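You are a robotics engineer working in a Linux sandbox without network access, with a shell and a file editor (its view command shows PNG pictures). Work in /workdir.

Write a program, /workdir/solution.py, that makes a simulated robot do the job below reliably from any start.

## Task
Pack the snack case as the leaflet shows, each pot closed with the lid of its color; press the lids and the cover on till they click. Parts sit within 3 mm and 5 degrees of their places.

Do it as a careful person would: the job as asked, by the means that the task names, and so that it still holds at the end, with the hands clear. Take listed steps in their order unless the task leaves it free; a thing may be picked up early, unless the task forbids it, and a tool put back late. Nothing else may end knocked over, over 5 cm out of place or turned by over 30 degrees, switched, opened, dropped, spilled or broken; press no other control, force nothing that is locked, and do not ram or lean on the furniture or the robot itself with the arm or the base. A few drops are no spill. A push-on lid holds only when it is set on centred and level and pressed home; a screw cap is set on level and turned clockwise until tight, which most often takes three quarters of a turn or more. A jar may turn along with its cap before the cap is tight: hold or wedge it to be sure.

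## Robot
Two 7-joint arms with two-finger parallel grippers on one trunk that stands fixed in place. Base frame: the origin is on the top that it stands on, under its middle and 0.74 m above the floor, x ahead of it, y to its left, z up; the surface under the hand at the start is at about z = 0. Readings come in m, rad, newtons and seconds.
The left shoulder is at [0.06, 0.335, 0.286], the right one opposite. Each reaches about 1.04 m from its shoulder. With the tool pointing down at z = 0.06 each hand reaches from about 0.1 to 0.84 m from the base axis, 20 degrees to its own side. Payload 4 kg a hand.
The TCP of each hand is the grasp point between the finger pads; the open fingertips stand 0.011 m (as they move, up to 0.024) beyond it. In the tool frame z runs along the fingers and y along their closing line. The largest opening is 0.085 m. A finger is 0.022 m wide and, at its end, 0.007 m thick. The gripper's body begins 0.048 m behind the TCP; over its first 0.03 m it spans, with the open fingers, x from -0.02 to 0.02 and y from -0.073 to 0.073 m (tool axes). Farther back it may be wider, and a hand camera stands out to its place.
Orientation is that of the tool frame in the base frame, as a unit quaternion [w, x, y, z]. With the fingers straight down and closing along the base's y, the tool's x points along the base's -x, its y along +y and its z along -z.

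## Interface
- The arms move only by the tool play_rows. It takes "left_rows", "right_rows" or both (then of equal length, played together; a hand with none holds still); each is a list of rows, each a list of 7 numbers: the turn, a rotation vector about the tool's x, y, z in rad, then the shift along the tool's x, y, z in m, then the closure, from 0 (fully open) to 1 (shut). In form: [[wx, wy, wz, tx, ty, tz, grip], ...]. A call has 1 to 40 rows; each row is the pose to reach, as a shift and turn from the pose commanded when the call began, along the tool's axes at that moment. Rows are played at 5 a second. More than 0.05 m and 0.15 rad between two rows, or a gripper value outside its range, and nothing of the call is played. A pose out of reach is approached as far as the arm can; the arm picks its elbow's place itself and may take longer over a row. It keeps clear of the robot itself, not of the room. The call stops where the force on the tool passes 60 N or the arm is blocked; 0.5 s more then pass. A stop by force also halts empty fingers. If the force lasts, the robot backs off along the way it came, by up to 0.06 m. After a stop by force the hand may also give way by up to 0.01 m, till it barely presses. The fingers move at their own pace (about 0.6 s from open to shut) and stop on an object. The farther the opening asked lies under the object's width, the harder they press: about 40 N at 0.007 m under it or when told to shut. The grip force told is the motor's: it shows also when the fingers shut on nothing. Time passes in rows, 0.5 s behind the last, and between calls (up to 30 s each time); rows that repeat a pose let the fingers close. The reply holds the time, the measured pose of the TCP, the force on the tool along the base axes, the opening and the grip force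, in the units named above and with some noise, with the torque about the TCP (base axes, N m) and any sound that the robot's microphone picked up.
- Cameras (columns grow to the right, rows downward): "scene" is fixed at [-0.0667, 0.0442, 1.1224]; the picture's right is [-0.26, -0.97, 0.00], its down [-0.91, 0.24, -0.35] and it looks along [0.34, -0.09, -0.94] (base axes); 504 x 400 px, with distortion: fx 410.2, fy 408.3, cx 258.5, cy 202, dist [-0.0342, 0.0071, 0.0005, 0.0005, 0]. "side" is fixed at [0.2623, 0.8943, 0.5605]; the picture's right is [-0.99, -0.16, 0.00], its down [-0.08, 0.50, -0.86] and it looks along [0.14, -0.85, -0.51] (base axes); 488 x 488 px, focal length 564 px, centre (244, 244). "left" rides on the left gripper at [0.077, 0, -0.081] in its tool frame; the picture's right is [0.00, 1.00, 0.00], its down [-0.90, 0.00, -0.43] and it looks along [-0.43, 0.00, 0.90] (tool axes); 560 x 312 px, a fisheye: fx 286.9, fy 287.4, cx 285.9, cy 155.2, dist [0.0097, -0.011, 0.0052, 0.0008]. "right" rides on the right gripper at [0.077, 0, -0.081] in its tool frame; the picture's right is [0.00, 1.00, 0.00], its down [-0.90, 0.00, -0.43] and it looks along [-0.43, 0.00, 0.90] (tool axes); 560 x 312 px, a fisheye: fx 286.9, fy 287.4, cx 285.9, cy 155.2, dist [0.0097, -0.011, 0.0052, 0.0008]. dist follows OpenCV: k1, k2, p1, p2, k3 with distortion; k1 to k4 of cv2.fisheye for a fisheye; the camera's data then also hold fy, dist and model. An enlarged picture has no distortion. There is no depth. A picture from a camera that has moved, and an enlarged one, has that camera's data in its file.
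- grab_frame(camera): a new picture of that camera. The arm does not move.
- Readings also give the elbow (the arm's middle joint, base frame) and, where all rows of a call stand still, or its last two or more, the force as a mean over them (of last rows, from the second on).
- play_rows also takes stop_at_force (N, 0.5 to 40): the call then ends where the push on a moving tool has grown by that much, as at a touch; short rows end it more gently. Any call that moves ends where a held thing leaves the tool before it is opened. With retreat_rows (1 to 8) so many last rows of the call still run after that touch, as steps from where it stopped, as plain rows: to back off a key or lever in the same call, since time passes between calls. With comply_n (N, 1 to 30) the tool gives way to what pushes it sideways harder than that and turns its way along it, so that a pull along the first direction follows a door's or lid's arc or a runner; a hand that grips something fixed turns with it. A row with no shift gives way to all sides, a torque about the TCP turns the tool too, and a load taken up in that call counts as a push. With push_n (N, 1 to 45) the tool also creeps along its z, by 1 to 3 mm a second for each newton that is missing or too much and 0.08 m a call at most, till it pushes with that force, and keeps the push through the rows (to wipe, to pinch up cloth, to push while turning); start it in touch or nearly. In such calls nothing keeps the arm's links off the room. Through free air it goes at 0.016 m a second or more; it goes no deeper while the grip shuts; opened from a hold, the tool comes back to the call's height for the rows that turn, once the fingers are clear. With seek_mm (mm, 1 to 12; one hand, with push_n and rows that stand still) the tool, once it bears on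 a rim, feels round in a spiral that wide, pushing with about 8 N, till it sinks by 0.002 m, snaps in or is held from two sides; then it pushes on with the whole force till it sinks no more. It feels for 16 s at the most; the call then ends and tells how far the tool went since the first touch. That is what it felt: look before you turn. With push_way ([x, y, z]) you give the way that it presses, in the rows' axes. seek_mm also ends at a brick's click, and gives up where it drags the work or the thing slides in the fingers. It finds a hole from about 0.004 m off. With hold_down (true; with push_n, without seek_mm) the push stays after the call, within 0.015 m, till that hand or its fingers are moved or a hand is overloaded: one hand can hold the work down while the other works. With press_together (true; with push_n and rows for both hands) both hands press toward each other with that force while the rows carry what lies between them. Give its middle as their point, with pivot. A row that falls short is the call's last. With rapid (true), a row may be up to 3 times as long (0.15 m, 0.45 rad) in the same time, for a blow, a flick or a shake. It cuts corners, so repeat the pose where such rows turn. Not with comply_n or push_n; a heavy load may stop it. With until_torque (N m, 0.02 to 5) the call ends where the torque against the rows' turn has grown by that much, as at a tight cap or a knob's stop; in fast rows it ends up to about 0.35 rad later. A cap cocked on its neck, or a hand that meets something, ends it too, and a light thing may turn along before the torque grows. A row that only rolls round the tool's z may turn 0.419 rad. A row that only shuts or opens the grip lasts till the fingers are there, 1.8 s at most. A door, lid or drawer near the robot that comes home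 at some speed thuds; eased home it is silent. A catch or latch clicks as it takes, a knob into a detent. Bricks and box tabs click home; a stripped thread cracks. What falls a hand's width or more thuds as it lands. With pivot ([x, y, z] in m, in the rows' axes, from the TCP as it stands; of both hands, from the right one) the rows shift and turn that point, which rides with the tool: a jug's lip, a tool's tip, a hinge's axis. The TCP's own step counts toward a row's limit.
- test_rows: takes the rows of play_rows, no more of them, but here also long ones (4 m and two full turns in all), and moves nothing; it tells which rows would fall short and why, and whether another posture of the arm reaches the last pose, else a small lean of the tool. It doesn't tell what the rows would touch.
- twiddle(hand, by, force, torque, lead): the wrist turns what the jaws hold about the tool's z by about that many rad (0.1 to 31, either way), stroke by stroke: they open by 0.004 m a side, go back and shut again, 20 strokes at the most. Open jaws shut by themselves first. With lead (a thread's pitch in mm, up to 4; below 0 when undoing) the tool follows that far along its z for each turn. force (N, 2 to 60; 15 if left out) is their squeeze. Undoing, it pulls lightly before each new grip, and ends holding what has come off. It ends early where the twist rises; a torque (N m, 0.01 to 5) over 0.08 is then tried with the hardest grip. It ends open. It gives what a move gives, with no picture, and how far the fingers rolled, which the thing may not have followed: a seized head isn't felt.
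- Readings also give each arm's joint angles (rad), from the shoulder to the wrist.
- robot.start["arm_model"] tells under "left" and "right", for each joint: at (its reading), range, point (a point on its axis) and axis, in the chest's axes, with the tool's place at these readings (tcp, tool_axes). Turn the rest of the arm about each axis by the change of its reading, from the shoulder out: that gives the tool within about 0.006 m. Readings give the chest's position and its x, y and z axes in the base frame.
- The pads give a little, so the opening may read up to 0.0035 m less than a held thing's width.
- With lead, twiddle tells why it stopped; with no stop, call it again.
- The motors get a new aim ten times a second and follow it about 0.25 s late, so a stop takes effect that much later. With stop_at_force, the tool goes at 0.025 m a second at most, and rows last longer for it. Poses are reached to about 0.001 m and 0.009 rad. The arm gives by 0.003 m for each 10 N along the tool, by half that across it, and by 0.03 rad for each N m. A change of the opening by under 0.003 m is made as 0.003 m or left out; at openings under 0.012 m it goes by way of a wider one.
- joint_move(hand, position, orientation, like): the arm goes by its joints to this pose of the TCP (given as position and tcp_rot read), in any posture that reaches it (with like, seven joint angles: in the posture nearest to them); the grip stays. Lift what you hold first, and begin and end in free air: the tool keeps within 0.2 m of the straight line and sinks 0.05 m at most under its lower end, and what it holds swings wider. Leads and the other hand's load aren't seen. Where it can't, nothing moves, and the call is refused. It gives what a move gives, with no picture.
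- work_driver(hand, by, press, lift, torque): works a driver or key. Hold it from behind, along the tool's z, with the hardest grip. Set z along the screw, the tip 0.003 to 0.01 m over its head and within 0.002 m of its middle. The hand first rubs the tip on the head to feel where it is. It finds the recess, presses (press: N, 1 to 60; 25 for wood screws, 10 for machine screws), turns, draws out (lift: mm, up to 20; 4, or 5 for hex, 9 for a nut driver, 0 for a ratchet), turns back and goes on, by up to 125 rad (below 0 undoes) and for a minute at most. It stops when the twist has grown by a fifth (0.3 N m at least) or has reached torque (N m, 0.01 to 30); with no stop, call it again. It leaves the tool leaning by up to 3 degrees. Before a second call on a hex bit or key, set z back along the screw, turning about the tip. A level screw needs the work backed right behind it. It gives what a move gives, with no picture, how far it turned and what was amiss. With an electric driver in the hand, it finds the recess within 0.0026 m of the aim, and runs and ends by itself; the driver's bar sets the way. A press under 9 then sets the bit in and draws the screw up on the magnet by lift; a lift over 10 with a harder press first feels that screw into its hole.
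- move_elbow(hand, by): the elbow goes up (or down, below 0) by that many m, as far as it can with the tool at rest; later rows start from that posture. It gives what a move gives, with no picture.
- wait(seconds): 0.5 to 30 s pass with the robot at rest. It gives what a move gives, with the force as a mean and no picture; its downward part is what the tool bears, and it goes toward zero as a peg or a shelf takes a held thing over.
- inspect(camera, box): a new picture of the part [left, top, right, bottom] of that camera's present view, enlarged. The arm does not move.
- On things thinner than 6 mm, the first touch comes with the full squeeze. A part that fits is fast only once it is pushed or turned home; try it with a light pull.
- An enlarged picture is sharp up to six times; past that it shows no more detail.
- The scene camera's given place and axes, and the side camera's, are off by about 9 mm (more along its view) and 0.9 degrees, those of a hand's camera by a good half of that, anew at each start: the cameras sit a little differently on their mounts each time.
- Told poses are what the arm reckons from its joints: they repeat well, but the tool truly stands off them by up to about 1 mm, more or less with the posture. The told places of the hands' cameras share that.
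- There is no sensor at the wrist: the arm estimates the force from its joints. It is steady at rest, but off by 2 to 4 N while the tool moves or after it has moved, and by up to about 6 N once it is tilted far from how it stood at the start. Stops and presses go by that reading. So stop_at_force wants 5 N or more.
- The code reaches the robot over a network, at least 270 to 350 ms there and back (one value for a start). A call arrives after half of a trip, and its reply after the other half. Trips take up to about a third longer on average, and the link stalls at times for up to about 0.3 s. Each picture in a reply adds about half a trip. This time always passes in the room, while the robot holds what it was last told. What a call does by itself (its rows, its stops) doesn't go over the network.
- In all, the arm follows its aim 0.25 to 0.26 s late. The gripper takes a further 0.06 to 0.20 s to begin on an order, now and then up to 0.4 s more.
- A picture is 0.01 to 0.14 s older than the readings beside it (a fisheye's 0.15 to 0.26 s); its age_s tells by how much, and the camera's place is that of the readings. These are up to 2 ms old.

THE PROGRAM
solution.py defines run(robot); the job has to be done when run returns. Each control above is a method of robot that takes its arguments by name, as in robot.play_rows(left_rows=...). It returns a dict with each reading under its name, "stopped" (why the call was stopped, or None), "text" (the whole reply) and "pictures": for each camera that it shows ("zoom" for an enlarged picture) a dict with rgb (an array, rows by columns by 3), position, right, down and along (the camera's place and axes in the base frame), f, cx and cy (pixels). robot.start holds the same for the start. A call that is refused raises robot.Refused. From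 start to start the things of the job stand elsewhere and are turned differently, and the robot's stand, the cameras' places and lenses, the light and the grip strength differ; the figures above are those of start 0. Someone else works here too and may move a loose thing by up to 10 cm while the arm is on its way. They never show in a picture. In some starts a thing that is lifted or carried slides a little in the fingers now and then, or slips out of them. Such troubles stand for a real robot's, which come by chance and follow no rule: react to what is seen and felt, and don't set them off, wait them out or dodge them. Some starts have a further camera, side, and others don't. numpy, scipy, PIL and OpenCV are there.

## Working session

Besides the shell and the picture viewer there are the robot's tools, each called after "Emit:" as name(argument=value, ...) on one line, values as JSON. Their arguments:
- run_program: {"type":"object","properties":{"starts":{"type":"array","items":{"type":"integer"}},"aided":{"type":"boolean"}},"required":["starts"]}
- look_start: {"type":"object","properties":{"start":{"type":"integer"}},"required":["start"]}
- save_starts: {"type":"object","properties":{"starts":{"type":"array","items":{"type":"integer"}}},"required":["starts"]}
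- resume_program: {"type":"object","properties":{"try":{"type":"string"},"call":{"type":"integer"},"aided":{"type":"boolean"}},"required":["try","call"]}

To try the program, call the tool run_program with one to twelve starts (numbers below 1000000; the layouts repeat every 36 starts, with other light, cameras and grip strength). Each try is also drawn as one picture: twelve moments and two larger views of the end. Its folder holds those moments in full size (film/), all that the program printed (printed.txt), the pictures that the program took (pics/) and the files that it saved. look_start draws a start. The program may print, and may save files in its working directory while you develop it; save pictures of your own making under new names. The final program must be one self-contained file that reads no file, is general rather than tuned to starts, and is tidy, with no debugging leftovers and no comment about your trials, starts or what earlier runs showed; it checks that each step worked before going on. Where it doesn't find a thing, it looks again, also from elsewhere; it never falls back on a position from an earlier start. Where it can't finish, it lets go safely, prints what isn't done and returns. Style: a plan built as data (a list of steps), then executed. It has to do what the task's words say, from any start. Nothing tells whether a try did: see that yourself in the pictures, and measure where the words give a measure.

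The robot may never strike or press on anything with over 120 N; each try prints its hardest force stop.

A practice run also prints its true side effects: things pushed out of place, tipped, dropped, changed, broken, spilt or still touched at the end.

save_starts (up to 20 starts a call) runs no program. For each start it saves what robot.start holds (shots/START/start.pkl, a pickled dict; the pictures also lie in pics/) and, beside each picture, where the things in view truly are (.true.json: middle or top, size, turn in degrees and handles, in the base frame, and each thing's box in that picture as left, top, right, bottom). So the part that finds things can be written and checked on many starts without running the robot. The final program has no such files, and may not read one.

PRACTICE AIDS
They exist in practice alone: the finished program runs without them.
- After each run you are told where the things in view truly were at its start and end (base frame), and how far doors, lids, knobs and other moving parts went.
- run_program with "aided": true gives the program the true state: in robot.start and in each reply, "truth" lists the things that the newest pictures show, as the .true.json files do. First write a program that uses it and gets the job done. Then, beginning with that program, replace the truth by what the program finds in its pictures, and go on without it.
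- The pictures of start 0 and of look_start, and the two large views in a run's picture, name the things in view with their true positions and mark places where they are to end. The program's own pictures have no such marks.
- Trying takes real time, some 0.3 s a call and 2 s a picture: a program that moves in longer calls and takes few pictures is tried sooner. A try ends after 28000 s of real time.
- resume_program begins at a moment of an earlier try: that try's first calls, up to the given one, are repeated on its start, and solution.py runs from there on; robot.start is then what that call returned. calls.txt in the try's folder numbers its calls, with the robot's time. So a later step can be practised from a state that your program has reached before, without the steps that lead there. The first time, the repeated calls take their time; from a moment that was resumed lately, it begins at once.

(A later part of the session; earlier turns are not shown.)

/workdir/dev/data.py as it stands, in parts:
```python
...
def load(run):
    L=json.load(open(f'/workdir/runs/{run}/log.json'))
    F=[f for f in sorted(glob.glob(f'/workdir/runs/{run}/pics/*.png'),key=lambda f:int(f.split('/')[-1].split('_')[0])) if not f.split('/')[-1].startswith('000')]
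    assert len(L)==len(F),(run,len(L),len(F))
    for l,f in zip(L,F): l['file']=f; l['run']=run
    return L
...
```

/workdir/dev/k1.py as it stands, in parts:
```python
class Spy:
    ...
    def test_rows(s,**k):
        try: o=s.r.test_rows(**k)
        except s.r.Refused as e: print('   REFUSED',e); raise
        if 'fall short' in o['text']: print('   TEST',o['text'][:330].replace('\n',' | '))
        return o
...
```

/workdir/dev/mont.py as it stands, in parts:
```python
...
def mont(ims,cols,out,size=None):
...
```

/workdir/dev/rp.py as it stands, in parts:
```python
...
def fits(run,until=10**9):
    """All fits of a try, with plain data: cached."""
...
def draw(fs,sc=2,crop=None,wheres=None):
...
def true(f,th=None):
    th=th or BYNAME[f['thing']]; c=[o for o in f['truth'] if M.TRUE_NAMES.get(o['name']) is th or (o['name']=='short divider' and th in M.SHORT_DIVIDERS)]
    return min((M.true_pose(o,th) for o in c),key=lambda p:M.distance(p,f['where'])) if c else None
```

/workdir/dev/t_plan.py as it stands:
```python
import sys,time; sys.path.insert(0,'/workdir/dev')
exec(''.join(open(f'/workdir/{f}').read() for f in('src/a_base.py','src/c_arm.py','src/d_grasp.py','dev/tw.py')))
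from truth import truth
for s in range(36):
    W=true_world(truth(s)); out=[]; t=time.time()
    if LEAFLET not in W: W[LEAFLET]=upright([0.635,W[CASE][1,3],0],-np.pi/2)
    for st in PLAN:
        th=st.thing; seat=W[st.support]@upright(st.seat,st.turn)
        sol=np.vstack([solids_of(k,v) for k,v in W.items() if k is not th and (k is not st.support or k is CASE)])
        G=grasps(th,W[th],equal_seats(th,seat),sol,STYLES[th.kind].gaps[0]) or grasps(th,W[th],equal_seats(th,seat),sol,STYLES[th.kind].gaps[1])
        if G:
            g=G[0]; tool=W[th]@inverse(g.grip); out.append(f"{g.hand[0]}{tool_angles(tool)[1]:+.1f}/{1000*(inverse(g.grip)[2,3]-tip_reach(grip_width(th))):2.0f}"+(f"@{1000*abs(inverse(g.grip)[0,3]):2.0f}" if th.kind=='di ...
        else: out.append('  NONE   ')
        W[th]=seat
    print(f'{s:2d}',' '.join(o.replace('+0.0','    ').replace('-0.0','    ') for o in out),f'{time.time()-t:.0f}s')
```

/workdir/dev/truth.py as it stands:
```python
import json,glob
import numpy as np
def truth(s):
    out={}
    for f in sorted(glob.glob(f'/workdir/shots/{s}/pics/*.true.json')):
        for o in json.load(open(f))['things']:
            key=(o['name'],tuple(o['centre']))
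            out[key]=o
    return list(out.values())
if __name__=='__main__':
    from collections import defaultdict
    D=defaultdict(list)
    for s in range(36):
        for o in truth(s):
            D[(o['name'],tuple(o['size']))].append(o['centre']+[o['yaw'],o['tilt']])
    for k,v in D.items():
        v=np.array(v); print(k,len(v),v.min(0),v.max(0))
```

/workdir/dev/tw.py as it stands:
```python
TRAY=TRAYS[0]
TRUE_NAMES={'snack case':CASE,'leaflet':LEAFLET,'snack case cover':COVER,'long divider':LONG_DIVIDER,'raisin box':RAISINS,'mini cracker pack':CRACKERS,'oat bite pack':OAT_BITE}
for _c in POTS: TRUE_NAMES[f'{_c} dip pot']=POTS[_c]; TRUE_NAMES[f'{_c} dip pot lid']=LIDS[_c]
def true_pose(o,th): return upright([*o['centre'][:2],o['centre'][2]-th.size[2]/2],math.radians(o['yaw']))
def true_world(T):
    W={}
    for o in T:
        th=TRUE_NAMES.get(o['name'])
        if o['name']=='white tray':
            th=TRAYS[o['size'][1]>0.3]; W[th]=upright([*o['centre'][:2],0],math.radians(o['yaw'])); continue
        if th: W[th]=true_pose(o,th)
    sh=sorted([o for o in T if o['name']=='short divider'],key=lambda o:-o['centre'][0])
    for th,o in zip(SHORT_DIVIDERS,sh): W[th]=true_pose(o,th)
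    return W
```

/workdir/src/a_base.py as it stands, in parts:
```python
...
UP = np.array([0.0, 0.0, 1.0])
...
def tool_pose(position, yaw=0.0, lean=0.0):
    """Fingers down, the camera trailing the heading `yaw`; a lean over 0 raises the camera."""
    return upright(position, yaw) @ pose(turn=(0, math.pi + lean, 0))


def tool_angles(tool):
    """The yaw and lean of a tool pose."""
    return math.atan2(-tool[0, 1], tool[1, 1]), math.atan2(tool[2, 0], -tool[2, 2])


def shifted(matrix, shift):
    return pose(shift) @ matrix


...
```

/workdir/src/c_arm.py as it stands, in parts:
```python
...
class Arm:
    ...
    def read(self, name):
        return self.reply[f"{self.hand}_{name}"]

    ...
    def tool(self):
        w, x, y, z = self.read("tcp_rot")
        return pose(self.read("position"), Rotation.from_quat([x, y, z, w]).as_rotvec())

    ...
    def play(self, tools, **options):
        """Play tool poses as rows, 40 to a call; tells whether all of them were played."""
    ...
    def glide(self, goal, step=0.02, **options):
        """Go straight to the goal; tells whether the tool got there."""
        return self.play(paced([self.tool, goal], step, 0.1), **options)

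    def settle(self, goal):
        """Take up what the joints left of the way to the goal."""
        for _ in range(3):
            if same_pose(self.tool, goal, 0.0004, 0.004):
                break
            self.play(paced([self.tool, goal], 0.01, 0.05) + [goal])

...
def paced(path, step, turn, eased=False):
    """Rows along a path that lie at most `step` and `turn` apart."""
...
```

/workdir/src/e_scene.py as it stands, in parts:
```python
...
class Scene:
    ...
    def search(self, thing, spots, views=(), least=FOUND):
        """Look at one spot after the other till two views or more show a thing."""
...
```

```bash
cd /workdir/dev && OMP_NUM_THREADS=1 python3 t_plan.py
```

```text
 0 r+0.2/20@ 4 l+0.2/20@24 l+0.2/20@24 l    /15 r    /12 r    /15 l    / 2 r    / 2 r    / 1 l    /13 l    /13 r    /13 r    /14 8s
 1 r+0.2/20@ 4 l+0.2/20@24 l+0.2/20@24 r    /15 l    /12 r    /15 l    / 2 r    / 2 r    / 2 r    /13 l    /13 l    /13 r    /14 9s
 2 l+0.2/20@ 4 l    /18@20 l    /18@20 l    /15 l    /12 r    /15   NONE    l    / 2 r    / 2 l    /13 l    /16 l    /13 r    /14 7s
 3 l+0.2/20@ 4 l    /18@20 l    /18@20 l+0.2/14 r    /12 r    /15 r    / 2 r+0.5/ 4 l+0.2/ 3 l    /13 r+0.2/18 l    /13 r    /14 6s
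 4 r+0.2/20@ 4 l+0.3/20@28 l+0.3/20@28 l    /15 l    /12 l    /15 r    / 2 r    / 2 l    / 2 l-0.2/15 l    /13 l    /13 r    /14 9s
 5 l    /18@ 0 l    /18@20 l    /18@20 r    /15 l    /12 l+0.2/14 r    / 2 r    / 2 r    / 2 l    /13 l    /13 l    /13 r    /14 5s
 6 l    /18@ 0 l    /18@20 l    /18@20 l+0.2/14 r    /12 r+0.2/14 l    / 2 l    / 2 r+0.3/ 4 l    /13 r    /13 l    /13 r    /14 6s
 7 r+0.2/20@ 4 l+0.2/20@24 l+0.2/20@24 l    /15 l    /12 r    /15 r    / 2 l    / 2 r    / 2 l    /13 l    /13 l+0.2/15 r    /14 8s
 8 l    /18@ 0 l    /18@20 l+0.3/20@28 r    /15 l    /12 r    /15 r    / 2 r    / 2 l    / 2 l    /13 r    /13 l    /13 r    /14 5s
 9 l    /18@ 0 l    /18@20 l    /18@20 l    /15 l    /12 r+0.2/14 r    / 2 r    / 2 l    / 2 l    /13 r    /13 r    /13 r    /14 6s
10 r+0.2/20@ 4 l+0.2/20@24 l+0.2/20@24 r    /15 r    /12 r    /15 r    / 2 r    / 2 l    / 2 l    /13 l-0.2/18 l    /13 r    /14 7s
11 l+0.2/20@ 4 l+0.2/20@24 l+0.2/20@24 r    /15 l    /12 r    /15 r+0.2/ 3 l    / 2 r    / 2 l-0.4/15 r    /13 r    /13 r    /14 7s
12 r+0.2/20@ 4 l+0.2/20@24 l+0.2/20@24 l+0.2/14 l    /12 r    /15 l    / 2 l    / 2 l    / 2 l    /13 l    /13 l    /13 r    /14 8s
13 r+0.2/20@ 4 l+0.3/20@28 l+0.2/20@24 l    /15 r    /12 r    /15 l    / 2 l    / 2 l+0.2/ 3 l    /13 l    /13 r    /13 r    /14 7s
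14 l+0.2/20@ 4 l    /18@20 l+0.3/20@38 r    /15 r    /12 r    /15 l    / 1 r    / 2 l    / 1 r    /13 r    /13 l    /13 r    /14 6s
15 r+0.2/20@ 4 l+0.3/20@28 l+0.2/20@24 l    /15 r    /12 r    /15 l    / 2 r    / 2 r    / 2 l    /13 r    /13 l    /13 r    /14 8s
16 r+0.2/20@ 4 l+0.2/20@24 l+0.2/20@24 l+0.2/14 r    /12 r    /15 l    / 2 l    / 2 r    / 2 r    /13 l    /13 l    /13 r    /14 7s
17 l+0.2/20@ 4 l    /18@20 l+0.3/20@38 r-0.2/14 r    /12 r    /15 r    / 2 r+0.3/ 4 l-0.2/ 3 l    /13 l    /13 r    /13 r    /14 4s
18 r+0.2/20@ 4 l+0.5/20@32 l+0.3/20@28 l+0.2/14 l    /12 l    /15 r    / 2 r    / 2 l    / 2 l    /13 l    /13 r    /13 r    /14 8s
19 l+0.3/20@ 8 l+0.3/20@28 r-0.4/20@28 l    /15 l    /12 r    /15 l    / 2 l    / 2 r    / 2 r+0.2/15 r    /13 l    /13 r    /14 7s
20 l+0.2/20@ 4 l    /18@20 l    /18@20 r    /15 l    /12 r    /15 l+0.2/ 3 r    / 2 r    / 2 l    /13 l    /16 l    /13 r    /14 7s
21 r+0.2/20@ 4 l+0.2/20@24 l+0.2/20@24 l    /15 l    /12 r    /15 l+0.2/ 3 r    / 2 r    / 2 l    /13 l    /13 r    /13 r    /14 9s
22 l+0.2/20@ 4 l    /18@20 l    /18@20 r+0.2/14 l    /12 r    /15 r    / 2 r    / 2 l    / 2 l    /13 l    /13 l    /13 r    /14 8s
23 l+0.2/20@ 4 l    /18@20 l    /18@20 l+0.2/14 r    /12 r    /15 l    / 2 r    / 2 l    / 2 r    /13 l    /16 r    /13 r    /14 8s
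24 l+0.2/20@ 4 l    /18@20 r-0.5/20@42 l    /15 l    /12 r    /15 r    / 2 r    / 2 l    / 2 r    /13 l    /13 r    /13 r    /14 6s
25 r+0.2/20@ 4 l+0.2/20@24 l+0.2/20@24 l    /15 r    /12 r    /15 l    / 2 l    / 2 l+0.2/ 3 r    /13   NONE    l    /13 r    /14 7s
26 l    /18@ 0 l    /18@20 l    /18@20 l    /15 l    /12 r+0.2/14 r    / 2 r    / 2 l+0.2/ 3 l    /13 l    /13 l    /13 r    /14 7s
27 r+0.2/20@ 4 l+0.2/20@24 l+0.2/20@24 l    /15 l    /12 l    /15 l    / 2 r    / 2 r    / 2 l    /13 l    /13 l    /13 r    /14 8s
28 r+0.2/20@ 4 l+0.3/20@28 r-0.4/20@28 r    /15 r+0.2/14 r    /15 l    / 2 r    / 1 r    / 2 r+0.2/15 r    /13 l    /13 r    /14 7s
29 r+0.2/20@ 4 l+0.2/20@24 l+0.2/20@24 l    /15 l    /12 r    /15 l    / 2 r    / 2 r    / 2 l    /13 l+0.2/18 l    /13 r    /14 10s
30 r+0.2/20@ 4 l+0.2/20@24 l+0.2/20@24 r+0.2/14 r    /12 r    /15 l    / 2 r    / 2 l    / 1 l    /13 r    /13 l    /13 r    /14 6s
31 l+0.2/20@ 4 l    /18@20 l+0.3/20@48 r+0.2/14 l    /12 r    /15 r    / 2 l    / 2 l    / 2 r    /13 l    /13 l    /13 r    /14 6s
32 r+0.2/20@ 4 l+0.2/20@24 l+0.2/20@24 r+0.2/14 l    /12 r    /15 r    / 2 l    / 2 l    / 2 l    /13 l    /13 l    /13 r    /14 8s
33 l+0.2/20@ 4 l    /18@20 l+0.3/20@48 r    /15 r    /12 r    /15 l    / 2 r    / 2 r+0.2/ 3 l    /13 r    /13 r    /13 r    /14 7s
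34 l    /18@ 0 l    /18@20 l    /18@20 l    /15 l    /12 l+0.2/14 r    / 2 r+0.3/ 4 l    / 1 l    /13 r    /13 r+0.2/15 l    /14 5s
35 r+0.2/20@ 4 l+0.2/20@24 l+0.2/20@24 r    /15 l    /12 r    /15 l    / 2 r    / 2 r    / 2 l    /13 l    /13 r    /13 r    /14 9s
```

View /workdir/start0/pics/000_scene.png

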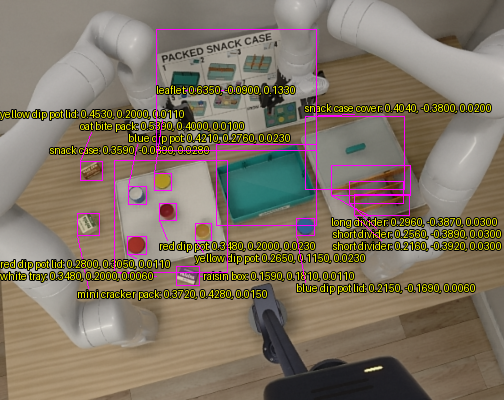

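```bash
cd /workdir && sed -n '116,121p' runs/021_start1/calls.txt | cut -c1-200; tail -12 runs/021_start1/out.txt | cut -c1-130
cat > /tmp/q.py <<'E'
import sys; sys.path.insert(0,'/workdir/dev')
from rp import *
L=pickle.load(open('/workdir/runs/021_start1/rec.pkl','rb'))
for i in (119,129,139,149,166,176):
    r=L[i][2]; print(i,r['left_position'],r['left_wrist_force'],r['left_torque'],r['left_grip_width'])
for i in (72,117,121,127):
    for j in range(i,i+4):
        T=L[j][2].get('truth') if isinstance(L[j][2],dict) else None
        if T and L[j][0] in('grab_frame','inspect'):
            print(j,[(o['name'],o['centre'],o['yaw']) for o in T if 'divider' in o['name'] and abs(o['centre'][1])<0.25 or o['name']=='snack case']); break
E
OMP_NUM_THREADS=1 python3 /tmp/q.py; cat dev/mk2.sh; head -c 1500 dev/mlib.py
```

```text
116 223.7 s play_rows
117 224.0 s grab_frame
118 224.5 s inspect
119 228.7 s play_rows
120 229.9 s play_rows
121 230.2 s grab_frame
Not done: the first short divider is not in its place.
Not done: the second short divider is not in its place.
Not done: the blue pot is not in its place.
Not done: the yellow pot is not in its place.
Not done: the red pot is not in its place.
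Not done: the blue lid is not in its place.
Not done: the yellow lid is not in its place.
Not done: the red lid is not in its place.
Not done: the oat bite pack is not in its place.
Not done: the cracker pack is not in its place.
Not done: the raisin box is not in its place.
Not done: the cover is not in its place.
119 [0.3495, -0.0582, 0.0691] [1.4, 0.5, 1.7] [-0.14, 0.16, -0.08] 0.0027
129 [0.3492, -0.0578, 0.0691] [-0.2, 1.2, 2.5] [-0.15, -0.07, -0.06] 0.0027
139 [0.3499, -0.0575, 0.0691] [-0.2, 2.4, 3.7] [-0.19, 0.14, -0.12] 0.0027
149 [0.35, -0.0577, 0.0692] [0.8, 1.3, 2.4] [-0.15, 0.03, -0.09] 0.0027
166 [0.3497, -0.0576, 0.069] [0.6, 1.5, 2.5] [0.01, 0.06, -0.06] 0.0027
176 [0.3494, -0.0571, 0.069] [-0.1, 1.7, 3.2] [-0.27, 0.08, -0.06] 0.0027
74 [('snack case', [0.361, -0.099, 0.028], -92.0), ('long divider', [0.362, -0.099, 0.027], -92.0)]
117 [('snack case', [0.361, -0.099, 0.028], -92.0), ('long divider', [0.362, -0.099, 0.027], -92.0), ('short divider', [0.363, -0.059, 0.082], -2.0)]
121 [('snack case', [0.361, -0.099, 0.028], -92.0), ('long divider', [0.362, -0.099, 0.027], -92.0), ('short divider', [0.362, -0.058, 0.082], -2.0)]
127 [('snack case', [0.361, -0.099, 0.028], -92.0), ('long divider', [0.362, -0.099, 0.027], -92.0), ('short divider', [0.363, -0.058, 0.082], -2.0)]
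#!/bin/bash
cd /workdir; cat "$@" > solution.py; python3 -m py_compile solution.py
import numpy as np, cv2, math
from scipy.spatial.transform import Rotation as Rot

def quat_R(q): return Rot.from_quat([q[1],q[2],q[3],q[0]]).as_matrix()
def R_quat(R):
    q=Rot.from_matrix(R).as_quat(); return [float(q[3]),float(q[0]),float(q[1]),float(q[2])]
DOWN=np.diag([-1.,1,-1])
def down(yaw=0.,pitch=0.):
    return Rot.from_euler('z',yaw).as_matrix()@DOWN@Rot.from_euler('y',pitch).as_matrix()

class Bot:
    def __init__(s,robot):
        s.r=robot; s.last=robot.start
        s.p={h:np.array(robot.start[h+'_position'],float) for h in('left','right')}
        s.R={h:quat_R(robot.start[h+'_tcp_rot']) for h in('left','right')}
        s.g={h:1-min(1,robot.start[h+'_grip_width']/0.085) for h in('left','right')}
    def meas(s,h): return np.array(s.last[h+'_position'],float),quat_R(s.last[h+'_tcp_rot'])
    def rows(s,h,way,step=0.04,rstep=0.14,g=None):
        p0,R0=s.p[h],s.R[h]; p,R=p0,R0; out=[]
        g=s.g[h] if g is None else g
        for (q,Q) in way:
            q=np.array(q,float); Q=R if Q is None else Q
            w=Rot.from_matrix(R.T@Q).as_rotvec()
            n=max(1,int(np.ceil(max(np.linalg.norm(q-p)/step,np.linalg.norm(w)/rstep)-1e-9)))
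            for i in range(1,n+1):
                out.append((p+(q-p)*i/n,R@Rot.from_rotvec(w*i/n).as_matrix(),g))
            p,R=q,Q
        return out
    def rel(s,h,poses):
        p0,R0=s.p[h],s.R[h]
        return [[*map(float,Rot.from_matrix(R0.T@R).as_rotvec()),*map(float,R0.T@(p-p0)),float(g)] for p,R,g in po
```

```bash
cd /workdir && cat > dev/x1.py <<'E'
def run(robot):
    np.set_printoptions(suppress=True,precision=1)
    robot.start.setdefault('pictures',{})
    class A(Arm):
        def __init__(s,robot,hand):
            s.robot,s.hand=robot,hand; s.reply=robot.start; s.aim=s.tool; s.opening=0.0; s.clicks=0
    arm=A(robot,'left'); T0=arm.tool
    def rep(tag): print(tag,1000*(arm.tool[:3,3]-T0[:3,3]),arm.read('wrist_force'),arm.read('torque'),arm.reply['stopped'])
    for dx,dy in [(0,0),(-0.7,0),(0.7,0),(-1.4,0),(1.4,0),(0,0.7),(0,-0.7),(0,1.4),(0,-1.4)]:
        up=shifted(T0,(dx/1000,dy/1000,0.004))
        arm.glide(shifted(arm.tool,UP*(up[2,3]-arm.tool[2,3])),0.005); arm.glide(up,0.002); arm.settle(up); rep('  up')
        arm.glide(shifted(up,-UP*0.011),0.002,stop_at_force=6); rep(f'{dx},{dy}')
    up=shifted(T0,(0,0,0.004))
    arm.glide(shifted(arm.tool,UP*(up[2,3]-arm.tool[2,3])),0.005); arm.glide(up,0.002); arm.settle(up)
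    arm.glide(shifted(up,-UP*0.011),0.002,stop_at_force=6); rep('again')
    arm.play([arm.aim]*5,push_n=8,seek_mm=2,push_way=(-UP@arm.tool[:3,:3]).tolist()); rep('seek'); print([l for l in arm.reply['text'].split('\n') if not l.startswith(('left','right','chest','t:'))])
E
dev/mk2.sh src/a_base.py src/b_vision.py src/c_arm.py dev/x1.py
```

```text
(no output)
```

Emit:
resume_program(try="021_start1", call=119, aided=true)

```text
start 1: the program ran to its end; ended at 320 s after 58 calls; force stops 0; side effects: case long is still touched; case short is still touched; picture: runs/022_start1/film.png
truly, at the start (base frame, m): snack case middle [0.361, -0.099, 0.028], turned -92.0 degrees; long divider middle [0.298, -0.404, 0.03], turned -90.0 degrees; short divider middle [0.258, -0.404, 0.03], turned -90.0 degrees; short divider middle [0.218, -0.403, 0.03], turned -90.0 degrees; red dip pot middle [0.36, 0.223, 0.023], turned -89.0 degrees; yellow dip pot middle [0.361, 0.138, 0.023], turned -89.0 degrees; blue dip pot middle [0.321, 0.299, 0.023], turned -6.0 degrees; raisin box middle [0.448, 0.194, 0.016], turned -113.0 degrees; mini cracker pack middle [0.449, 0.28, 0.02], turned 148.0 degrees; oat bite pack middle [0.171, 0.111, 0.01], turned 52.0 degrees; red dip pot lid middle [0.218, 0.032, 0.006], turned 153.0 degrees; yellow dip pot lid middle [0.269, 0.155, 0.011], turned 109.0 degrees; blue dip pot lid middle [0.225, -0.157, 0.006], turned -70.0 degrees; snack case cover middle [0.407, -0.404, 0.02], turned -90.0 degrees; white tray middle [0.343, -0.404, 0.012], turned -90.0 degrees; white tray middle [0.36, 0.223, 0.006], turned -89.0 degrees
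truly, at the end (base frame, m): snack case middle [0.362, -0.099, 0.028], turned -93.0 degrees; long divider middle [0.363, -0.099, 0.027], turned -93.0 degrees; short divider middle [0.364, -0.059, 0.044], turned -2.0 degrees; short divider middle [0.218, -0.403, 0.03], turned -90.0 degrees; red dip pot middle [0.36, 0.223, 0.023], turned -89.0 degrees; yellow dip pot middle [0.361, 0.138, 0.023], turned -89.0 degrees; blue dip pot middle [0.321, 0.299, 0.023], turned -6.0 degrees; raisin box middle [0.448, 0.194, 0.016], turned -113.0 degrees; mini cracker pack middle [0.449, 0.28, 0.02], turned 148.0 degrees; oat bite pack middle [0.171, 0.111, 0.01], turned 52.0 degrees; red dip pot lid middle [0.218, 0.032, 0.006], turned 153.0 degrees; yellow dip pot lid middle [0.269, 0.155, 0.011], turned 109.0 degrees; blue dip pot lid middle [0.225, -0.157, 0.006], turned -70.0 degrees; snack case cover middle [0.407, -0.404, 0.02], turned -90.0 degrees; leaflet middle [0.637, -0.084, 0.133], turned -88.0 degrees; white tray middle [0.36, 0.223, 0.006], turned -89.0 degrees
 in row 5 (left hand): the force on the tool changed by as much as was asked; the commanded pose now lies on the row's line, as far along as the tool got
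  up [ 0.4 -0.1  3.7] [-0.8, -0.1, -0.4] [0.13, 0.05, -0.01] None
0.7,0 [0.6 0.4 0. ] [1.0, 0.0, 0.9] [0.04, 0.12, -0.05] stopped in row 6 (left hand): the force on the tool changed by as much as was asked; the commanded pose now lies on the row's line, as far along as the tool got
  up [-1.7 -0.1  3.9] [2.1, 0.8, -0.6] [0.0, 0.17, -0.07] None
-1.4,0 [-1.1 -0.1 -0.4] [-0.1, 0.9, 2.1] [0.0, 0.1, -0.11] stopped in row 5 (left hand): the force on the tool changed by as much as was asked; the commanded pose now lies on the row's line, as far along as the tool got
  up [1.8 0.  3.2] [0.6, 2.3, -0.6] [-0.22, 0.08, -0.22] None
1.4,0 [ 1.5  0.2 -0.1] [2.0, 2.4, 1.9] [-0.24, 0.26, -0.19] stopped in row 5 (left hand): the force on the tool changed by as much as was asked; the commanded pose now lies on the row's line, as far along as the tool got
  up [0.2 1.2 4.3] [2.1, 1.1, 0.3] [-0.19, 0.2, -0.16] None
0,0.7 [ 0.5  1.  -0.3] [1.6, 2.0, 1.8] [-0.26, 0.15, -0.15] stopped in row 6 (left hand): the force on the tool changed by as much as was asked; the commanded pose now lies on the row's line, as far along as the tool got
  up [-0.4 -0.8  4.2] [1.7, 1.6, 0.5] [-0.15, 0.22, -0.17] None
0,-0.7 [ 0.5 -0.9 -0.2] [2.1, 2.0, 1.1] [-0.21, 0.3, -0.16] stopped in row 5 (left hand): the force on the tool changed by as much as was asked; the commanded pose now lies on the row's line, as far along as the tool got
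  up [-0.7  1.4  3.8] [2.9, -0.9, -0.7] [-0.08, 0.39, -0.07] None
0,1.4 [ 0.   1.5 -0.4] [1.5, 0.8, 1.4] [0.0, 0.27, -0.04] stopped in row 5 (left hand): the force on the tool changed by as much as was asked; the commanded pose now lies on the row's line, as far along as the tool got
  up [ 0.2 -1.5  4.2] [1.3, 3.0, -0.8] [-0.21, 0.08, -0.14] None
0,-1.4 [ 0.  -1.3 -0.1] [1.2, 2.3, 1.1] [-0.08, 0.2, -0.11] stopped in row 5 (left hand): the force on the tool changed by as much as was asked; the commanded pose now lies on the row's line, as far along as the tool got
again [ 0.4 -0.2 -0.2] [1.1, 1.6, 2.2] [-0.34, 0.18, -0.12] stopped in row 5 (left hand): the force on the tool changed by as much as was asked; the commanded pose now lies on the row's line, as far along as the tool got
seek [ 0.4 -0.6 -1.2] [1.3, 2.2, 8.2] [-0.17, -0.01, -0.26] None
['the left tool went since the first touch: [-0.0001, -0.0005, -0.0006]']
```

```bash
cd /workdir/dev && cat > /tmp/q.py <<'E'
import sys; sys.path.insert(0,'/workdir/dev')
from rp import *
F=fits('021_start1',125)
ims=[]
for f in F:
    if 85<=f['n']<=107 and 'divider' in f['thing']:
        t=true(f); print(f['n'],f['by'][:30],len(f['views']),'%.2f'%f['score'],f['points'],1000*f['guess'][:3,3],1000*f['where'][:3,3],None if t is None else 1000*t[:3,3])
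c=[f for f in F if 95<=f['n']<=100 and 'divider' in f['thing']]
b=max(c,key=lambda f:f['score'])
for v in b['views']: ims.append(draw([dict(b,views=[v])],1))
ims.append(draw([[f for f in F if f['n']==118 and 'short' in f['thing']][-1]],1))
mont(ims,3,'view/m.png')
E
OMP_NUM_THREADS=1 python3 /tmp/q.py; grep -n ' spot ' ../runs/021_start1/out.txt | sed -n '14,30p' | cut -c1-120
```

```text
90 fit/candidates/spot/g/search 1 0.16 111 [ 615. -310.    9.] [ 597.3 -308.8    9. ] [ 258. -405.    9.]
90 fit/candidates/spot/g/search 1 0.20 100 [ 625. -310.    9.] [ 622.5 -308.4    9. ] [ 258. -405.    9.]
90 fit/candidates/spot/g/search 1 0.17 110 [ 620. -310.    9.] [ 597.9 -308.8    9. ] [ 258. -405.    9.]
93 fit/candidates/spot/g/search 1 0.17 110 [ 620. -310.    9.] [ 597.9 -308.8    9. ] [ 258. -405.    9.]
93 fit/candidates/spot/g/search 1 0.20 100 [ 625. -310.    9.] [ 622.5 -308.4    9. ] [ 258. -405.    9.]
93 fit/candidates/spot/g/search 1 0.16 111 [ 615. -310.    9.] [ 597.3 -308.8    9. ] [ 258. -405.    9.]
99 fit/candidates/spot/g/search 3 0.63 207 [ 260. -415.    9.] [ 258.3 -419.5    9. ] [ 258. -405.    9.]
99 fit/candidates/spot/g/search 1 0.17 110 [ 620. -310.    9.] [ 597.9 -308.8    9. ] [ 258. -405.    9.]
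99 fit/candidates/spot/g/search 1 0.16 111 [ 615. -310.    9.] [ 597.3 -308.8    9. ] [ 258. -405.    9.]
105 fit/refit/sight/measure/g 1 0.47 70 [ 258.3 -419.5    9. ] [ 258.2 -419.5    9. ] [ 258. -405.    9.]
105 fit/refit/sight/measure/g 1 0.47 70 [ 258.3 -419.5    9. ] [ 258.2 -419.5    9. ] [ 258. -405.    9.]
107 fit/refit/sight/measure/g 1 0.77 56 [ 258.2 -419.5    9. ] [ 257.7 -419.5    9. ] [ 258. -405.    9.]
107 fit/refit/sight/measure/g 1 0.77 56 [ 258.2 -419.5    9. ] [ 257.7 -419.5    9. ] [ 258. -405.    9.]
14:  [51] spot oat bite pack [0.171 0.111 0.   ] pa50/81 pa24/62
15:  [51] spot cracker pack [0.449 0.28  0.005] pa38/197 pa32/197
16:  [51] spot raisin box [0.449 0.194 0.005] pa44/333 pa32/325
36:  [90] spot first short divider False di20/100 di17/110
38:  [93] spot first short divider False di20/100 di17/110
42:  [99] spot first short divider [ 0.258 -0.42   0.009] di63/207 di17/110
```

View /workdir/dev/view/m.png

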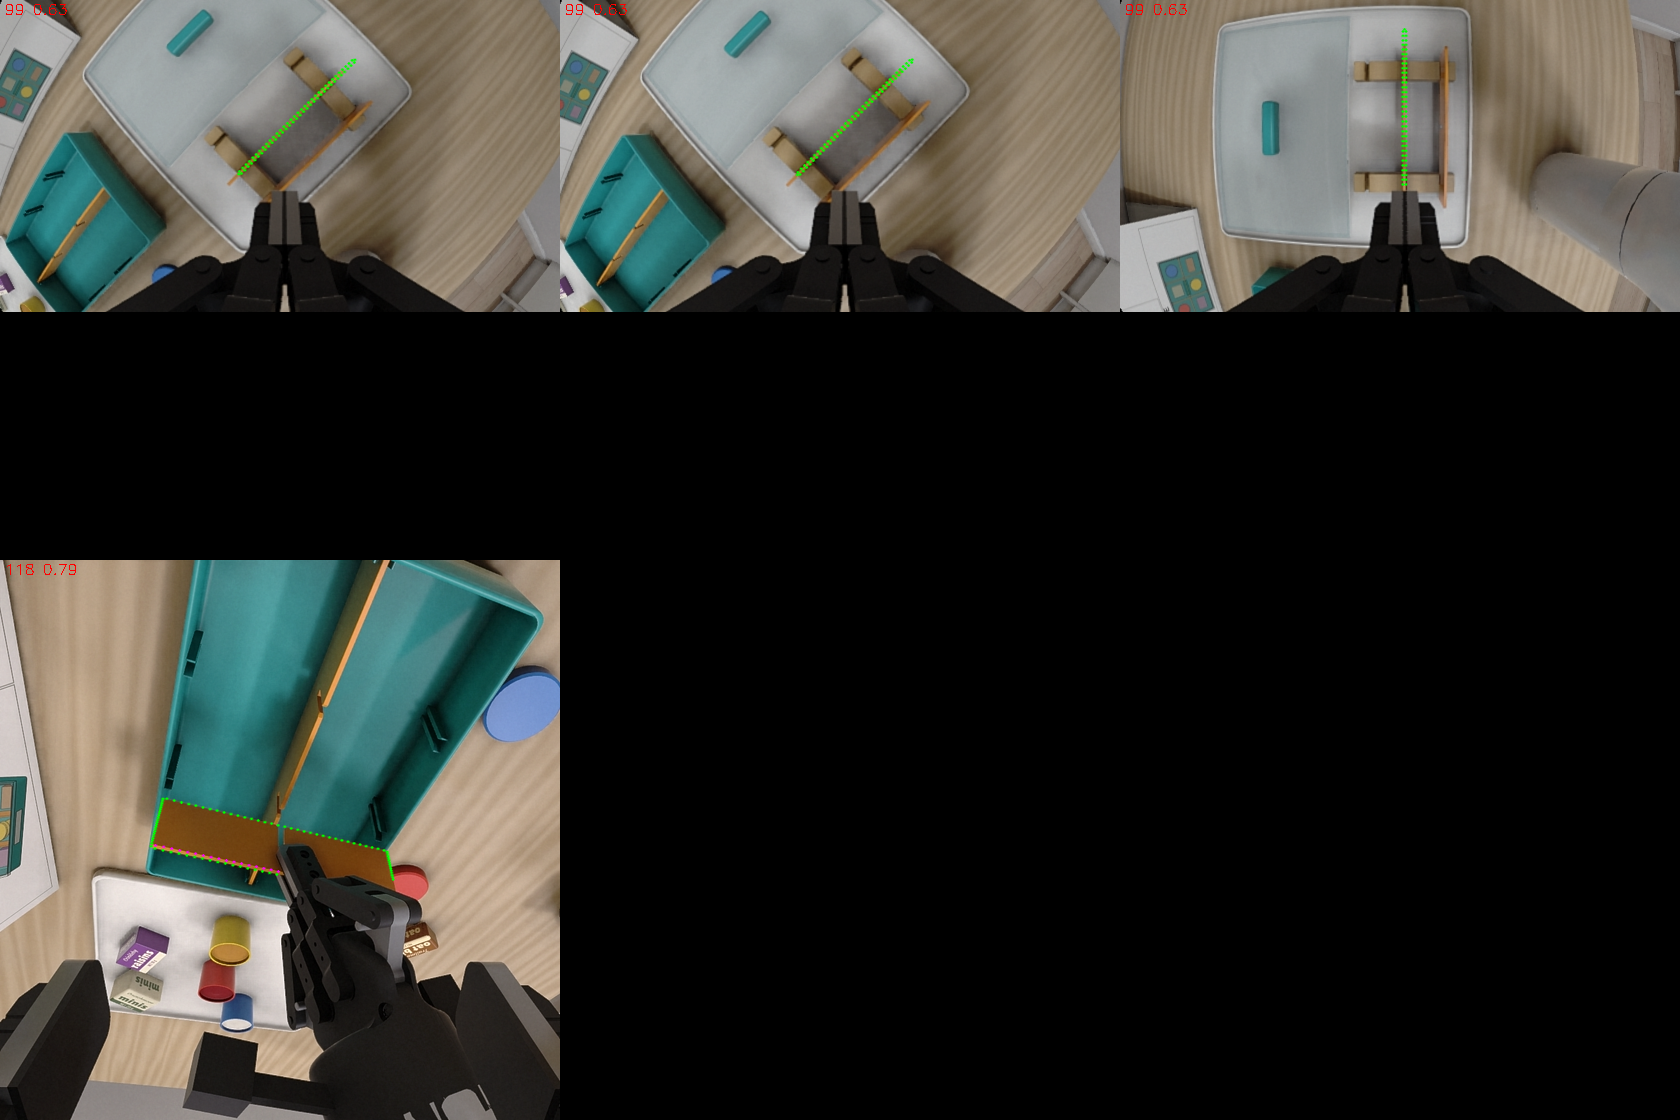

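```bash
cd /workdir && cat > /tmp/q.py <<'E'
import glob,pickle,os,numpy as np
np.set_printoptions(suppress=True,precision=3)
for d in sorted(glob.glob('/workdir/runs/*')):
    if not os.path.exists(d+'/rec.pkl'): 
        p=d+'/printed.txt'
        if os.path.exists(p):
            n=[l[:100] for l in open(p) if 'left the tool' in l]
            if n: print(os.path.basename(d),n[:2])
        continue
    L=pickle.load(open(d+'/rec.pkl','rb')); ev=[]
    for i,e in enumerate(L):
        r=e[2]
        if isinstance(r,dict) and r.get('stopped') and 'left the tool' in r['stopped']:
            h='left' if 'left hand' in r['stopped'] else 'right'
            prev=[x[2] for x in L[:i] if isinstance(x[2],dict) and h+'_position' in x[2]][-1]
            ev.append(f"call {i} t={r['t']:.0f} {h} w={prev[h+'_grip_width']:.3f} from {np.array(prev[h+'_position'])} to {np.array(r[h+'_position'])}")
    print(os.path.basename(d),len(L),*ev)
E
python3 /tmp/q.py | cut -c1-170
```

```text
008_start0 ['  421 closed err [ 0.2 -0.3  0.2] [6. 3. 1.] F[-3.2, 1.3, 1.8] w0.04 g3.5 stopped in row 2 (left han']
010_start3 ['  371 touch err [113.5 375.9  44.8] [    5.    -2. -1326.] F[-0.9, 0.7, 0.0] w0.0273 g0.0 stopped in']
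013_start1 ['  248 lifted  F[0.1, 1.5, -0.4] w0.0388 g0.2 stopped in row 4 (left hand): the held thing left the t', '  292 lifted  F[0.7, 1.6, -0.6] w0.0399 g2.3 stopped 
013_start11 ['  280 lifted  F[-0.5, 0.2, -0.3] w0.04 g0.7 stopped in row 1 (right hand): the held thing left the t']
013_start3 ['  122 lifted  F[-0.7, 0.0, -0.7] w0.0 g28.5 stopped in row 4 (left hand): the held thing left the to']
013_start4 ['  136 lifted  F[1.1, 0.4, -1.5] w0.0 g28.6 stopped in row 4 (left hand): the held thing left the too', '  474 closed err [ 0.1 -0.1 -1.9] [2. 0. 1.] F[0.8, 1
013_start6 ['  259 over err [-25.8 148.2  -0.8] [    8.     7. -2096.] F[-0.8, -0.4, 1.0] w0.0393 g0.0 stopped in']
013_start7 ['  147 lifted  F[1.2, 0.3, -0.9] w0.0 g26.0 stopped in row 4 (left hand): the held thing left the too', '  391 over err [-56.2  22.7  -1. ] [  4.   6. -75.] F
013_start9 ['  256 lifted  F[0.4, -0.7, -0.4] w0.0403 g4.0 stopped in row 2 (right hand): the held thing left the', '  260 over err [-19.1 100.6   0.2] [   6.    2. -853.
019_start1 481 call 247 t=385 right w=0.039 from [0.322 0.299 0.04 ] to [0.322 0.299 0.108]
019_start3 470
019_start4 723 call 130 t=236 left w=0.003 from [ 0.235 -0.396  0.054] to [ 0.235 -0.396  0.127]
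019_start6 436
020_start1 76
020_start3 230
020_start4 338 call 263 t=480 left w=0.027 from [0.287 0.363 0.113] to [ 0.322 -0.035  0.111]
020_start6 556
021_start1 467 call 84 t=167 left w=0.003 from [ 0.258 -0.38   0.053] to [ 0.259 -0.38   0.133]
021_start3 225
021_start5 91
021_start6 322
021_start7 424
021_start8 87
```

```bash
cd /workdir && for r in 010_start3 013_start1 013_start3 013_start4 013_start6 013_start7 013_start9 013_start11 015_start* 016_start* 017_start*; do for d in runs/$r; do [ -f $d/printed.txt ] && grep -H -A0 'left the' $d/printed.txt $d/out.txt 2>/dev/null | sed 's/runs\///; s/\/printed.txt//; s/stopped in row/row/; s/the held thing.*//' | cut -c1-140; done; done; ls runs/016_start1; ls runs | grep -c .
```

```text
010_start3:  371 touch err [113.5 375.9  44.8] [    5.    -2. -1326.] F[-0.9, 0.7, 0.0] w0.0273 g0.0 row 39 (left hand): 
013_start1:  248 lifted  F[0.1, 1.5, -0.4] w0.0388 g0.2 row 4 (left hand): 
--
013_start1:  292 lifted  F[0.7, 1.6, -0.6] w0.0399 g2.3 row 2 (left hand): 
--
013_start1:  506 over err [30.5 53.9 -0.7] [  8.  -0. -97.] F[-0.3, 0.9, 0.5] w0.0337 g0.2 row 9 (left hand): 
013_start3:  122 lifted  F[-0.7, 0.0, -0.7] w0.0 g28.5 row 4 (left hand): 
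013_start4:  136 lifted  F[1.1, 0.4, -1.5] w0.0 g28.6 row 4 (left hand): 
--
013_start4:  474 closed err [ 0.1 -0.1 -1.9] [2. 0. 1.] F[0.8, 1.1, -1.1] w0.0394 g0.1 row 2 (left hand): 
013_start6:  259 over err [-25.8 148.2  -0.8] [    8.     7. -2096.] F[-0.8, -0.4, 1.0] w0.0393 g0.0 row 13 (right hand): 
013_start7:  147 lifted  F[1.2, 0.3, -0.9] w0.0 g26.0 row 4 (left hand): 
--
013_start7:  391 over err [-56.2  22.7  -1. ] [  4.   6. -75.] F[-0.4, -1.3, -1.9] w0.0443 g0.1 row 13 (right hand): 
013_start9:  256 lifted  F[0.4, -0.7, -0.4] w0.0403 g4.0 row 2 (right hand): 
--
013_start9:  260 over err [-19.1 100.6   0.2] [   6.    2. -853.] F[0.0, -0.4, -0.7] w0.0387 g0.0 row 12 (right hand): 
--
013_start9:  436 over err [-97.8  -7.5  -0.7] [  0.   3. 993.] F[0.1, -0.7, 1.1] w0.0333 g0.0 row 4 (right hand): 
013_start11:  280 lifted  F[-0.5, 0.2, -0.3] w0.04 g0.7 row 1 (right hand): 
016_start3/out.txt:  193 lifted  F[-0.7, 1.2, 0.5] w0.0336 g0.1 row 4 (right hand): 
calls.txt
film
film.png
log.json
out.txt
pics
printed.txt
solution.py
59
```

```bash
cd /workdir && cat > /tmp/q.py <<'E'
import glob,pickle,os,numpy as np
np.set_printoptions(suppress=True,precision=3)
L=pickle.load(open('/workdir/runs/021_start6/rec.pkl','rb'))
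for i in range(268,283):
    n,k,r=L[i]
    if n=='test_rows': print(i,n,r['text'][:260].replace('\n',' '))
    elif n=='play_rows': print(i,n,r['right_position'],'elb',r['right_elbow'],r['right_joint angles'],'L',r['left_elbow'],[l[:200] for l in r['text'].split('\n') if 'reach' in l][:1] if i in(272,277) else '')
E
python3 /tmp/q.py; ls runs/021_start6/film
```

```text
268 test_rows every row is in reach
269 test_rows every row is in reach
270 play_rows [0.249, -0.6803, 0.2497] elb [0.2389, -0.3841, 0.663] [-0.243, 0.445, 1.206, 1.761, -0.443, 1.244, -0.005] L [-0.0183, 0.543, 0.6408] 
271 test_rows every row is in reach
272 play_rows [0.1526, 0.413, 0.1015] elb [0.1701, 0.0349, 0.4649] [1.293, 1.133, -0.124, 0.679, -0.19, 1.145, 1.047] L [-0.018, 0.542, 0.641] ["right hand out of reach, approached as far as the arm can: row 32 (row 32: the arm would meet the robot's body; short by 0.014 m and 0.035 rad)"]
273 play_rows [0.1529, 0.4128, 0.1201] elb [0.1689, 0.0317, 0.4721] [1.293, 1.115, -0.124, 0.656, -0.187, 1.182, 1.037] L [-0.018, 0.542, 0.641] 
274 test_rows every row is in reach
275 play_rows [0.1458, 0.4245, 0.1005] elb [0.1679, 0.045, 0.444] [1.306, 1.187, -0.133, 0.559, -0.185, 1.218, 1.061] L [-0.018, 0.542, 0.641] 
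277 play_rows [0.1452, 0.4246, 0.0963] elb [0.168, 0.045, 0.4422] [1.306, 1.192, -0.133, 0.564, -0.185, 1.21, 1.061] L [-0.018, 0.542, 0.641] ["right hand out of reach, approached as far as the arm can: row 1 (row 1: the arm would meet the robot's body; short by 0.005 m and 0.0 rad)"]
278 play_rows [0.1453, 0.4247, 0.0964] elb [0.1681, 0.0449, 0.4429] [1.306, 1.19, -0.133, 0.565, -0.185, 1.208, 1.061] L [-0.018, 0.542, 0.641] 
279 play_rows [0.1453, 0.4246, 0.0962] elb [0.1681, 0.0449, 0.4429] [1.306, 1.19, -0.133, 0.565, -0.185, 1.208, 1.061] L [-0.018, 0.542, 0.641] 
280 play_rows [0.145, 0.4245, 0.1002] elb [0.1671, 0.0451, 0.444] [1.306, 1.187, -0.133, 0.562, -0.183, 1.215, 1.059] L [-0.018, 0.542, 0.641] 
281 test_rows right hand would fall short: row 1, 2, 3 (row 1: the arm would meet the robot's body; short by 0.041 m and 0.087 rad; no clear posture reaches the last pose from here; it does with the tool turned by [0.07, 0.244, 0.07] rad about the base axes)
282 test_rows right hand would fall short: row 1 (row 1: the arm would meet the robot's body; short by 0.058 m and 0.175 rad; another posture of the arm reaches the last pose)
00_0s.png
01_31s.png
02_56s.png
03_80s.png
04_122s.png
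05_154s.png
06_184s.png
07_235s.png
08_297s.png
09_372s.png
10_460s.png
11_551s.png
```

```bash
cd /workdir && cat > dev/x1.py <<'E'
def run(robot):
    np.set_printoptions(suppress=True,precision=3)
    class A(Arm):
        def __init__(s,robot,hand):
            s.robot,s.hand=robot,hand; s.reply=robot.start; s.aim=s.tool; s.opening=0.05; s.clicks=0
    arm=A(robot,'right'); T0=arm.tool; yaw,lean=tool_angles(T0)
    def test(tag,path):
        print(tag,robot.test_rows(**arm.rows(paced([arm.tool,*path],0.01,0.05)[:40]))['text'][:130].replace('right hand would fall short','NO').replace("the arm would meet the robot's body",'body'))
    for d in [(0,0,1),(1,0,0),(0,-1,0),(0,1,0),(-1,0,0),(1,-1,1),(0,0,-1)]:
        test(d,[shifted(T0,0.04*np.array(d))])
    for dl in (-0.2,0.2): test(f'lean{dl}',[tool_pose(T0[:3,3],yaw,lean+dl)])
    for dy in (-0.4,0.4): test(f'yaw{dy}',[tool_pose(T0[:3,3],yaw+dy,lean)])
    print(arm.glide(shifted(T0,(0.04,-0.04,0.04))),arm.tool[:3,3],arm.read('elbow'))
    print(arm.glide(shifted(T0,(0.2,-0.1,0.1))),arm.tool[:3,3],arm.read('elbow'))
    # map of the limit: straight down hand, and leaning hand, going toward the robot at several y
    for lean_ in (0,0.35):
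      for y in (0.0,0.1,0.2,0.3,0.36,0.42):
        a=tool_pose((0.3,y,0.06),-1.57,lean_); xs=np.arange(0.29,0.02,-0.01)
        rows=paced([arm.tool,a],0.06,0.3); n=len(rows); rows+=[tool_pose((x,y,0.06),-1.57,lean_) for x in xs]
        t=robot.test_rows(**arm.rows(rows[:40]))['text']
        import re; m=re.search(r'row (\d+)',t); k=int(m.group(1))-1-n if m else None
        print(lean_,y,None if k is None else round(xs[k],2) if k>=0 else 'early',t[t.find('(row'):][:60])
E
dev/mk2.sh src/a_base.py src/b_vision.py src/c_arm.py dev/x1.py
```

```text
(no output)
```

Emit:
resume_program(try="021_start6", call=280)

```text
start 6: the program ran to its end; ended at 532 s after 25 calls; force stops 0; side effects: none; picture: runs/023_start6/film.png
truly, at the start (base frame, m): snack case middle [0.348, -0.017, 0.028], turned -91.0 degrees; long divider middle [0.306, -0.305, 0.03], turned -88.0 degrees; short divider middle [0.266, -0.306, 0.03], turned -88.0 degrees; short divider middle [0.226, -0.307, 0.03], turned -88.0 degrees; red dip pot middle [0.346, 0.303, 0.023], turned -90.0 degrees; yellow dip pot middle [0.145, 0.231, 0.018], turned 178.0 degrees; blue dip pot middle [0.345, 0.388, 0.023], turned -90.0 degrees; raisin box middle [0.573, 0.292, 0.011], turned 112.0 degrees; mini cracker pack middle [0.068, 0.223, 0.015], turned 70.0 degrees; oat bite pack middle [0.46, 0.517, 0.01], turned -137.0 degrees; red dip pot lid middle [0.141, 0.427, 0.006], turned 2.0 degrees; yellow dip pot lid middle [0.445, 0.379, 0.011], turned -33.0 degrees; blue dip pot lid middle [0.147, -0.095, 0.006], turned -53.0 degrees; snack case cover middle [0.415, -0.302, 0.02], turned -88.0 degrees; white tray middle [0.346, 0.303, 0.006], turned -90.0 degrees; leaflet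 middle [0.635, 0.01, 0.133], turned -90.0 degrees
truly, at the end (base frame, m): snack case middle [0.347, -0.017, 0.028], turned -92.0 degrees; long divider middle [0.347, -0.017, 0.027], turned -92.0 degrees; short divider middle [0.349, 0.023, 0.027], turned 178.0 degrees; short divider middle [0.346, -0.057, 0.027], turned -2.0 degrees; red dip pot middle [0.39, 0.062, 0.024], turned 58.0 degrees; yellow dip pot middle [0.305, -0.015, 0.024], turned -19.0 degrees; blue dip pot middle [0.384, -0.098, 0.024], turned 117.0 degrees; raisin box middle [0.573, 0.292, 0.011], turned 112.0 degrees; mini cracker pack middle [0.068, 0.223, 0.015], turned 70.0 degrees; oat bite pack middle [0.46, 0.517, 0.01], turned -137.0 degrees; red dip pot lid middle [0.141, 0.427, 0.006], turned 2.0 degrees; yellow dip pot lid middle [0.305, -0.015, 0.041], turned -169.0 degrees; blue dip pot lid middle [0.384, -0.098, 0.041], turned 170.0 degrees; snack case cover middle [0.415, -0.302, 0.02], turned -88.0 degrees; white tray middle [0.346, 0.303, 0.006], turned -90.0 degrees; leaflet middle [0.635, 0.01, 0.133], turned -90.0 degrees
(0, 0, 1) every row is in reach
(1, 0, 0) every row is in reach
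(0, -1, 0) NO: row 1, 2, 3, 4, 5 (row 1: body; short by 0.008 m and 0.0 rad; no clear
(0, 1, 0) NO: row 5 (row 5: joint 4 at its end (1 is at the shoulder); short by 0.007 m and 0.0 rad; no clear postu
(-1, 0, 0) NO: row 1, 2, 3, 4, 5 (row 1: body; short by 0.008 m and 0.0 rad; no clear
(1, -1, 1) every row is in reach
(0, 0, -1) every row is in reach
lean-0.2 NO: row 2, 3, 4, 5 (row 2: body; short by 0.0 m and 0.087 rad; no clear po
lean0.2 every row is in reach
yaw-0.4 NO: row 2, 3, 4, 5, 6, 7, 8, 9 (row 2: body; short by 0.0 m and 0.087 rad;
yaw0.4 every row is in reach
True [0.185 0.383 0.14 ] [0.1919, 0.008, 0.4991]
True [0.346 0.324 0.2  ] [0.2729, -0.029, 0.489]
0 0.0 0.08 (row 28: the arm would meet the robot's body; short by 0.013
0 0.1 None h
0 0.2 0.11 (row 23: the arm would meet the robot's body; short by 0.007
0 0.3 0.17 (row 16: the arm would meet the robot's body; short by 0.013
0 0.36 0.18 (row 15: the arm would meet the robot's body; short by 0.005
0 0.42 early (row 2: joint 4 at its end (1 is at the shoulder); short by 
0.35 0.0 0.08 (row 28: the arm would meet the robot's body; short by 0.013
0.35 0.1 None h
0.35 0.2 None h
0.35 0.3 0.16 (row 17: the arm would meet the robot's body; short by 0.006
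0.35 0.36 0.18 (row 15: the arm would meet the robot's body; short by 0.007
0.35 0.42 0.16 (row 17: the arm would meet the other arm; short by 0.009 m
```

```bash
cd /workdir && cat runs/023_start6/printed.txt | cut -c1-150
```

```text
(0, 0, 1) every row is in reach
(1, 0, 0) every row is in reach
(0, -1, 0) NO: row 1, 2, 3, 4, 5 (row 1: body; short by 0.008 m and 0.0 rad; no clear
(0, 1, 0) NO: row 5 (row 5: joint 4 at its end (1 is at the shoulder); short by 0.007 m and 0.0 rad; no clear postu
(-1, 0, 0) NO: row 1, 2, 3, 4, 5 (row 1: body; short by 0.008 m and 0.0 rad; no clear
(1, -1, 1) every row is in reach
(0, 0, -1) every row is in reach
lean-0.2 NO: row 2, 3, 4, 5 (row 2: body; short by 0.0 m and 0.087 rad; no clear po
lean0.2 every row is in reach
yaw-0.4 NO: row 2, 3, 4, 5, 6, 7, 8, 9 (row 2: body; short by 0.0 m and 0.087 rad;
yaw0.4 every row is in reach
True [0.185 0.383 0.14 ] [0.1919, 0.008, 0.4991]
True [0.346 0.324 0.2  ] [0.2729, -0.029, 0.489]
0 0.0 0.08 (row 28: the arm would meet the robot's body; short by 0.013
0 0.1 None h
0 0.2 0.11 (row 23: the arm would meet the robot's body; short by 0.007
0 0.3 0.17 (row 16: the arm would meet the robot's body; short by 0.013
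0 0.36 0.18 (row 15: the arm would meet the robot's body; short by 0.005
0 0.42 early (row 2: joint 4 at its end (1 is at the shoulder); short by 
0.35 0.0 0.08 (row 28: the arm would meet the robot's body; short by 0.013
0.35 0.1 None h
0.35 0.2 None h
0.35 0.3 0.16 (row 17: the arm would meet the robot's body; short by 0.006
0.35 0.36 0.18 (row 15: the arm would meet the robot's body; short by 0.007
0.35 0.42 0.16 (row 17: the arm would meet the other arm; short by 0.009 m 
```

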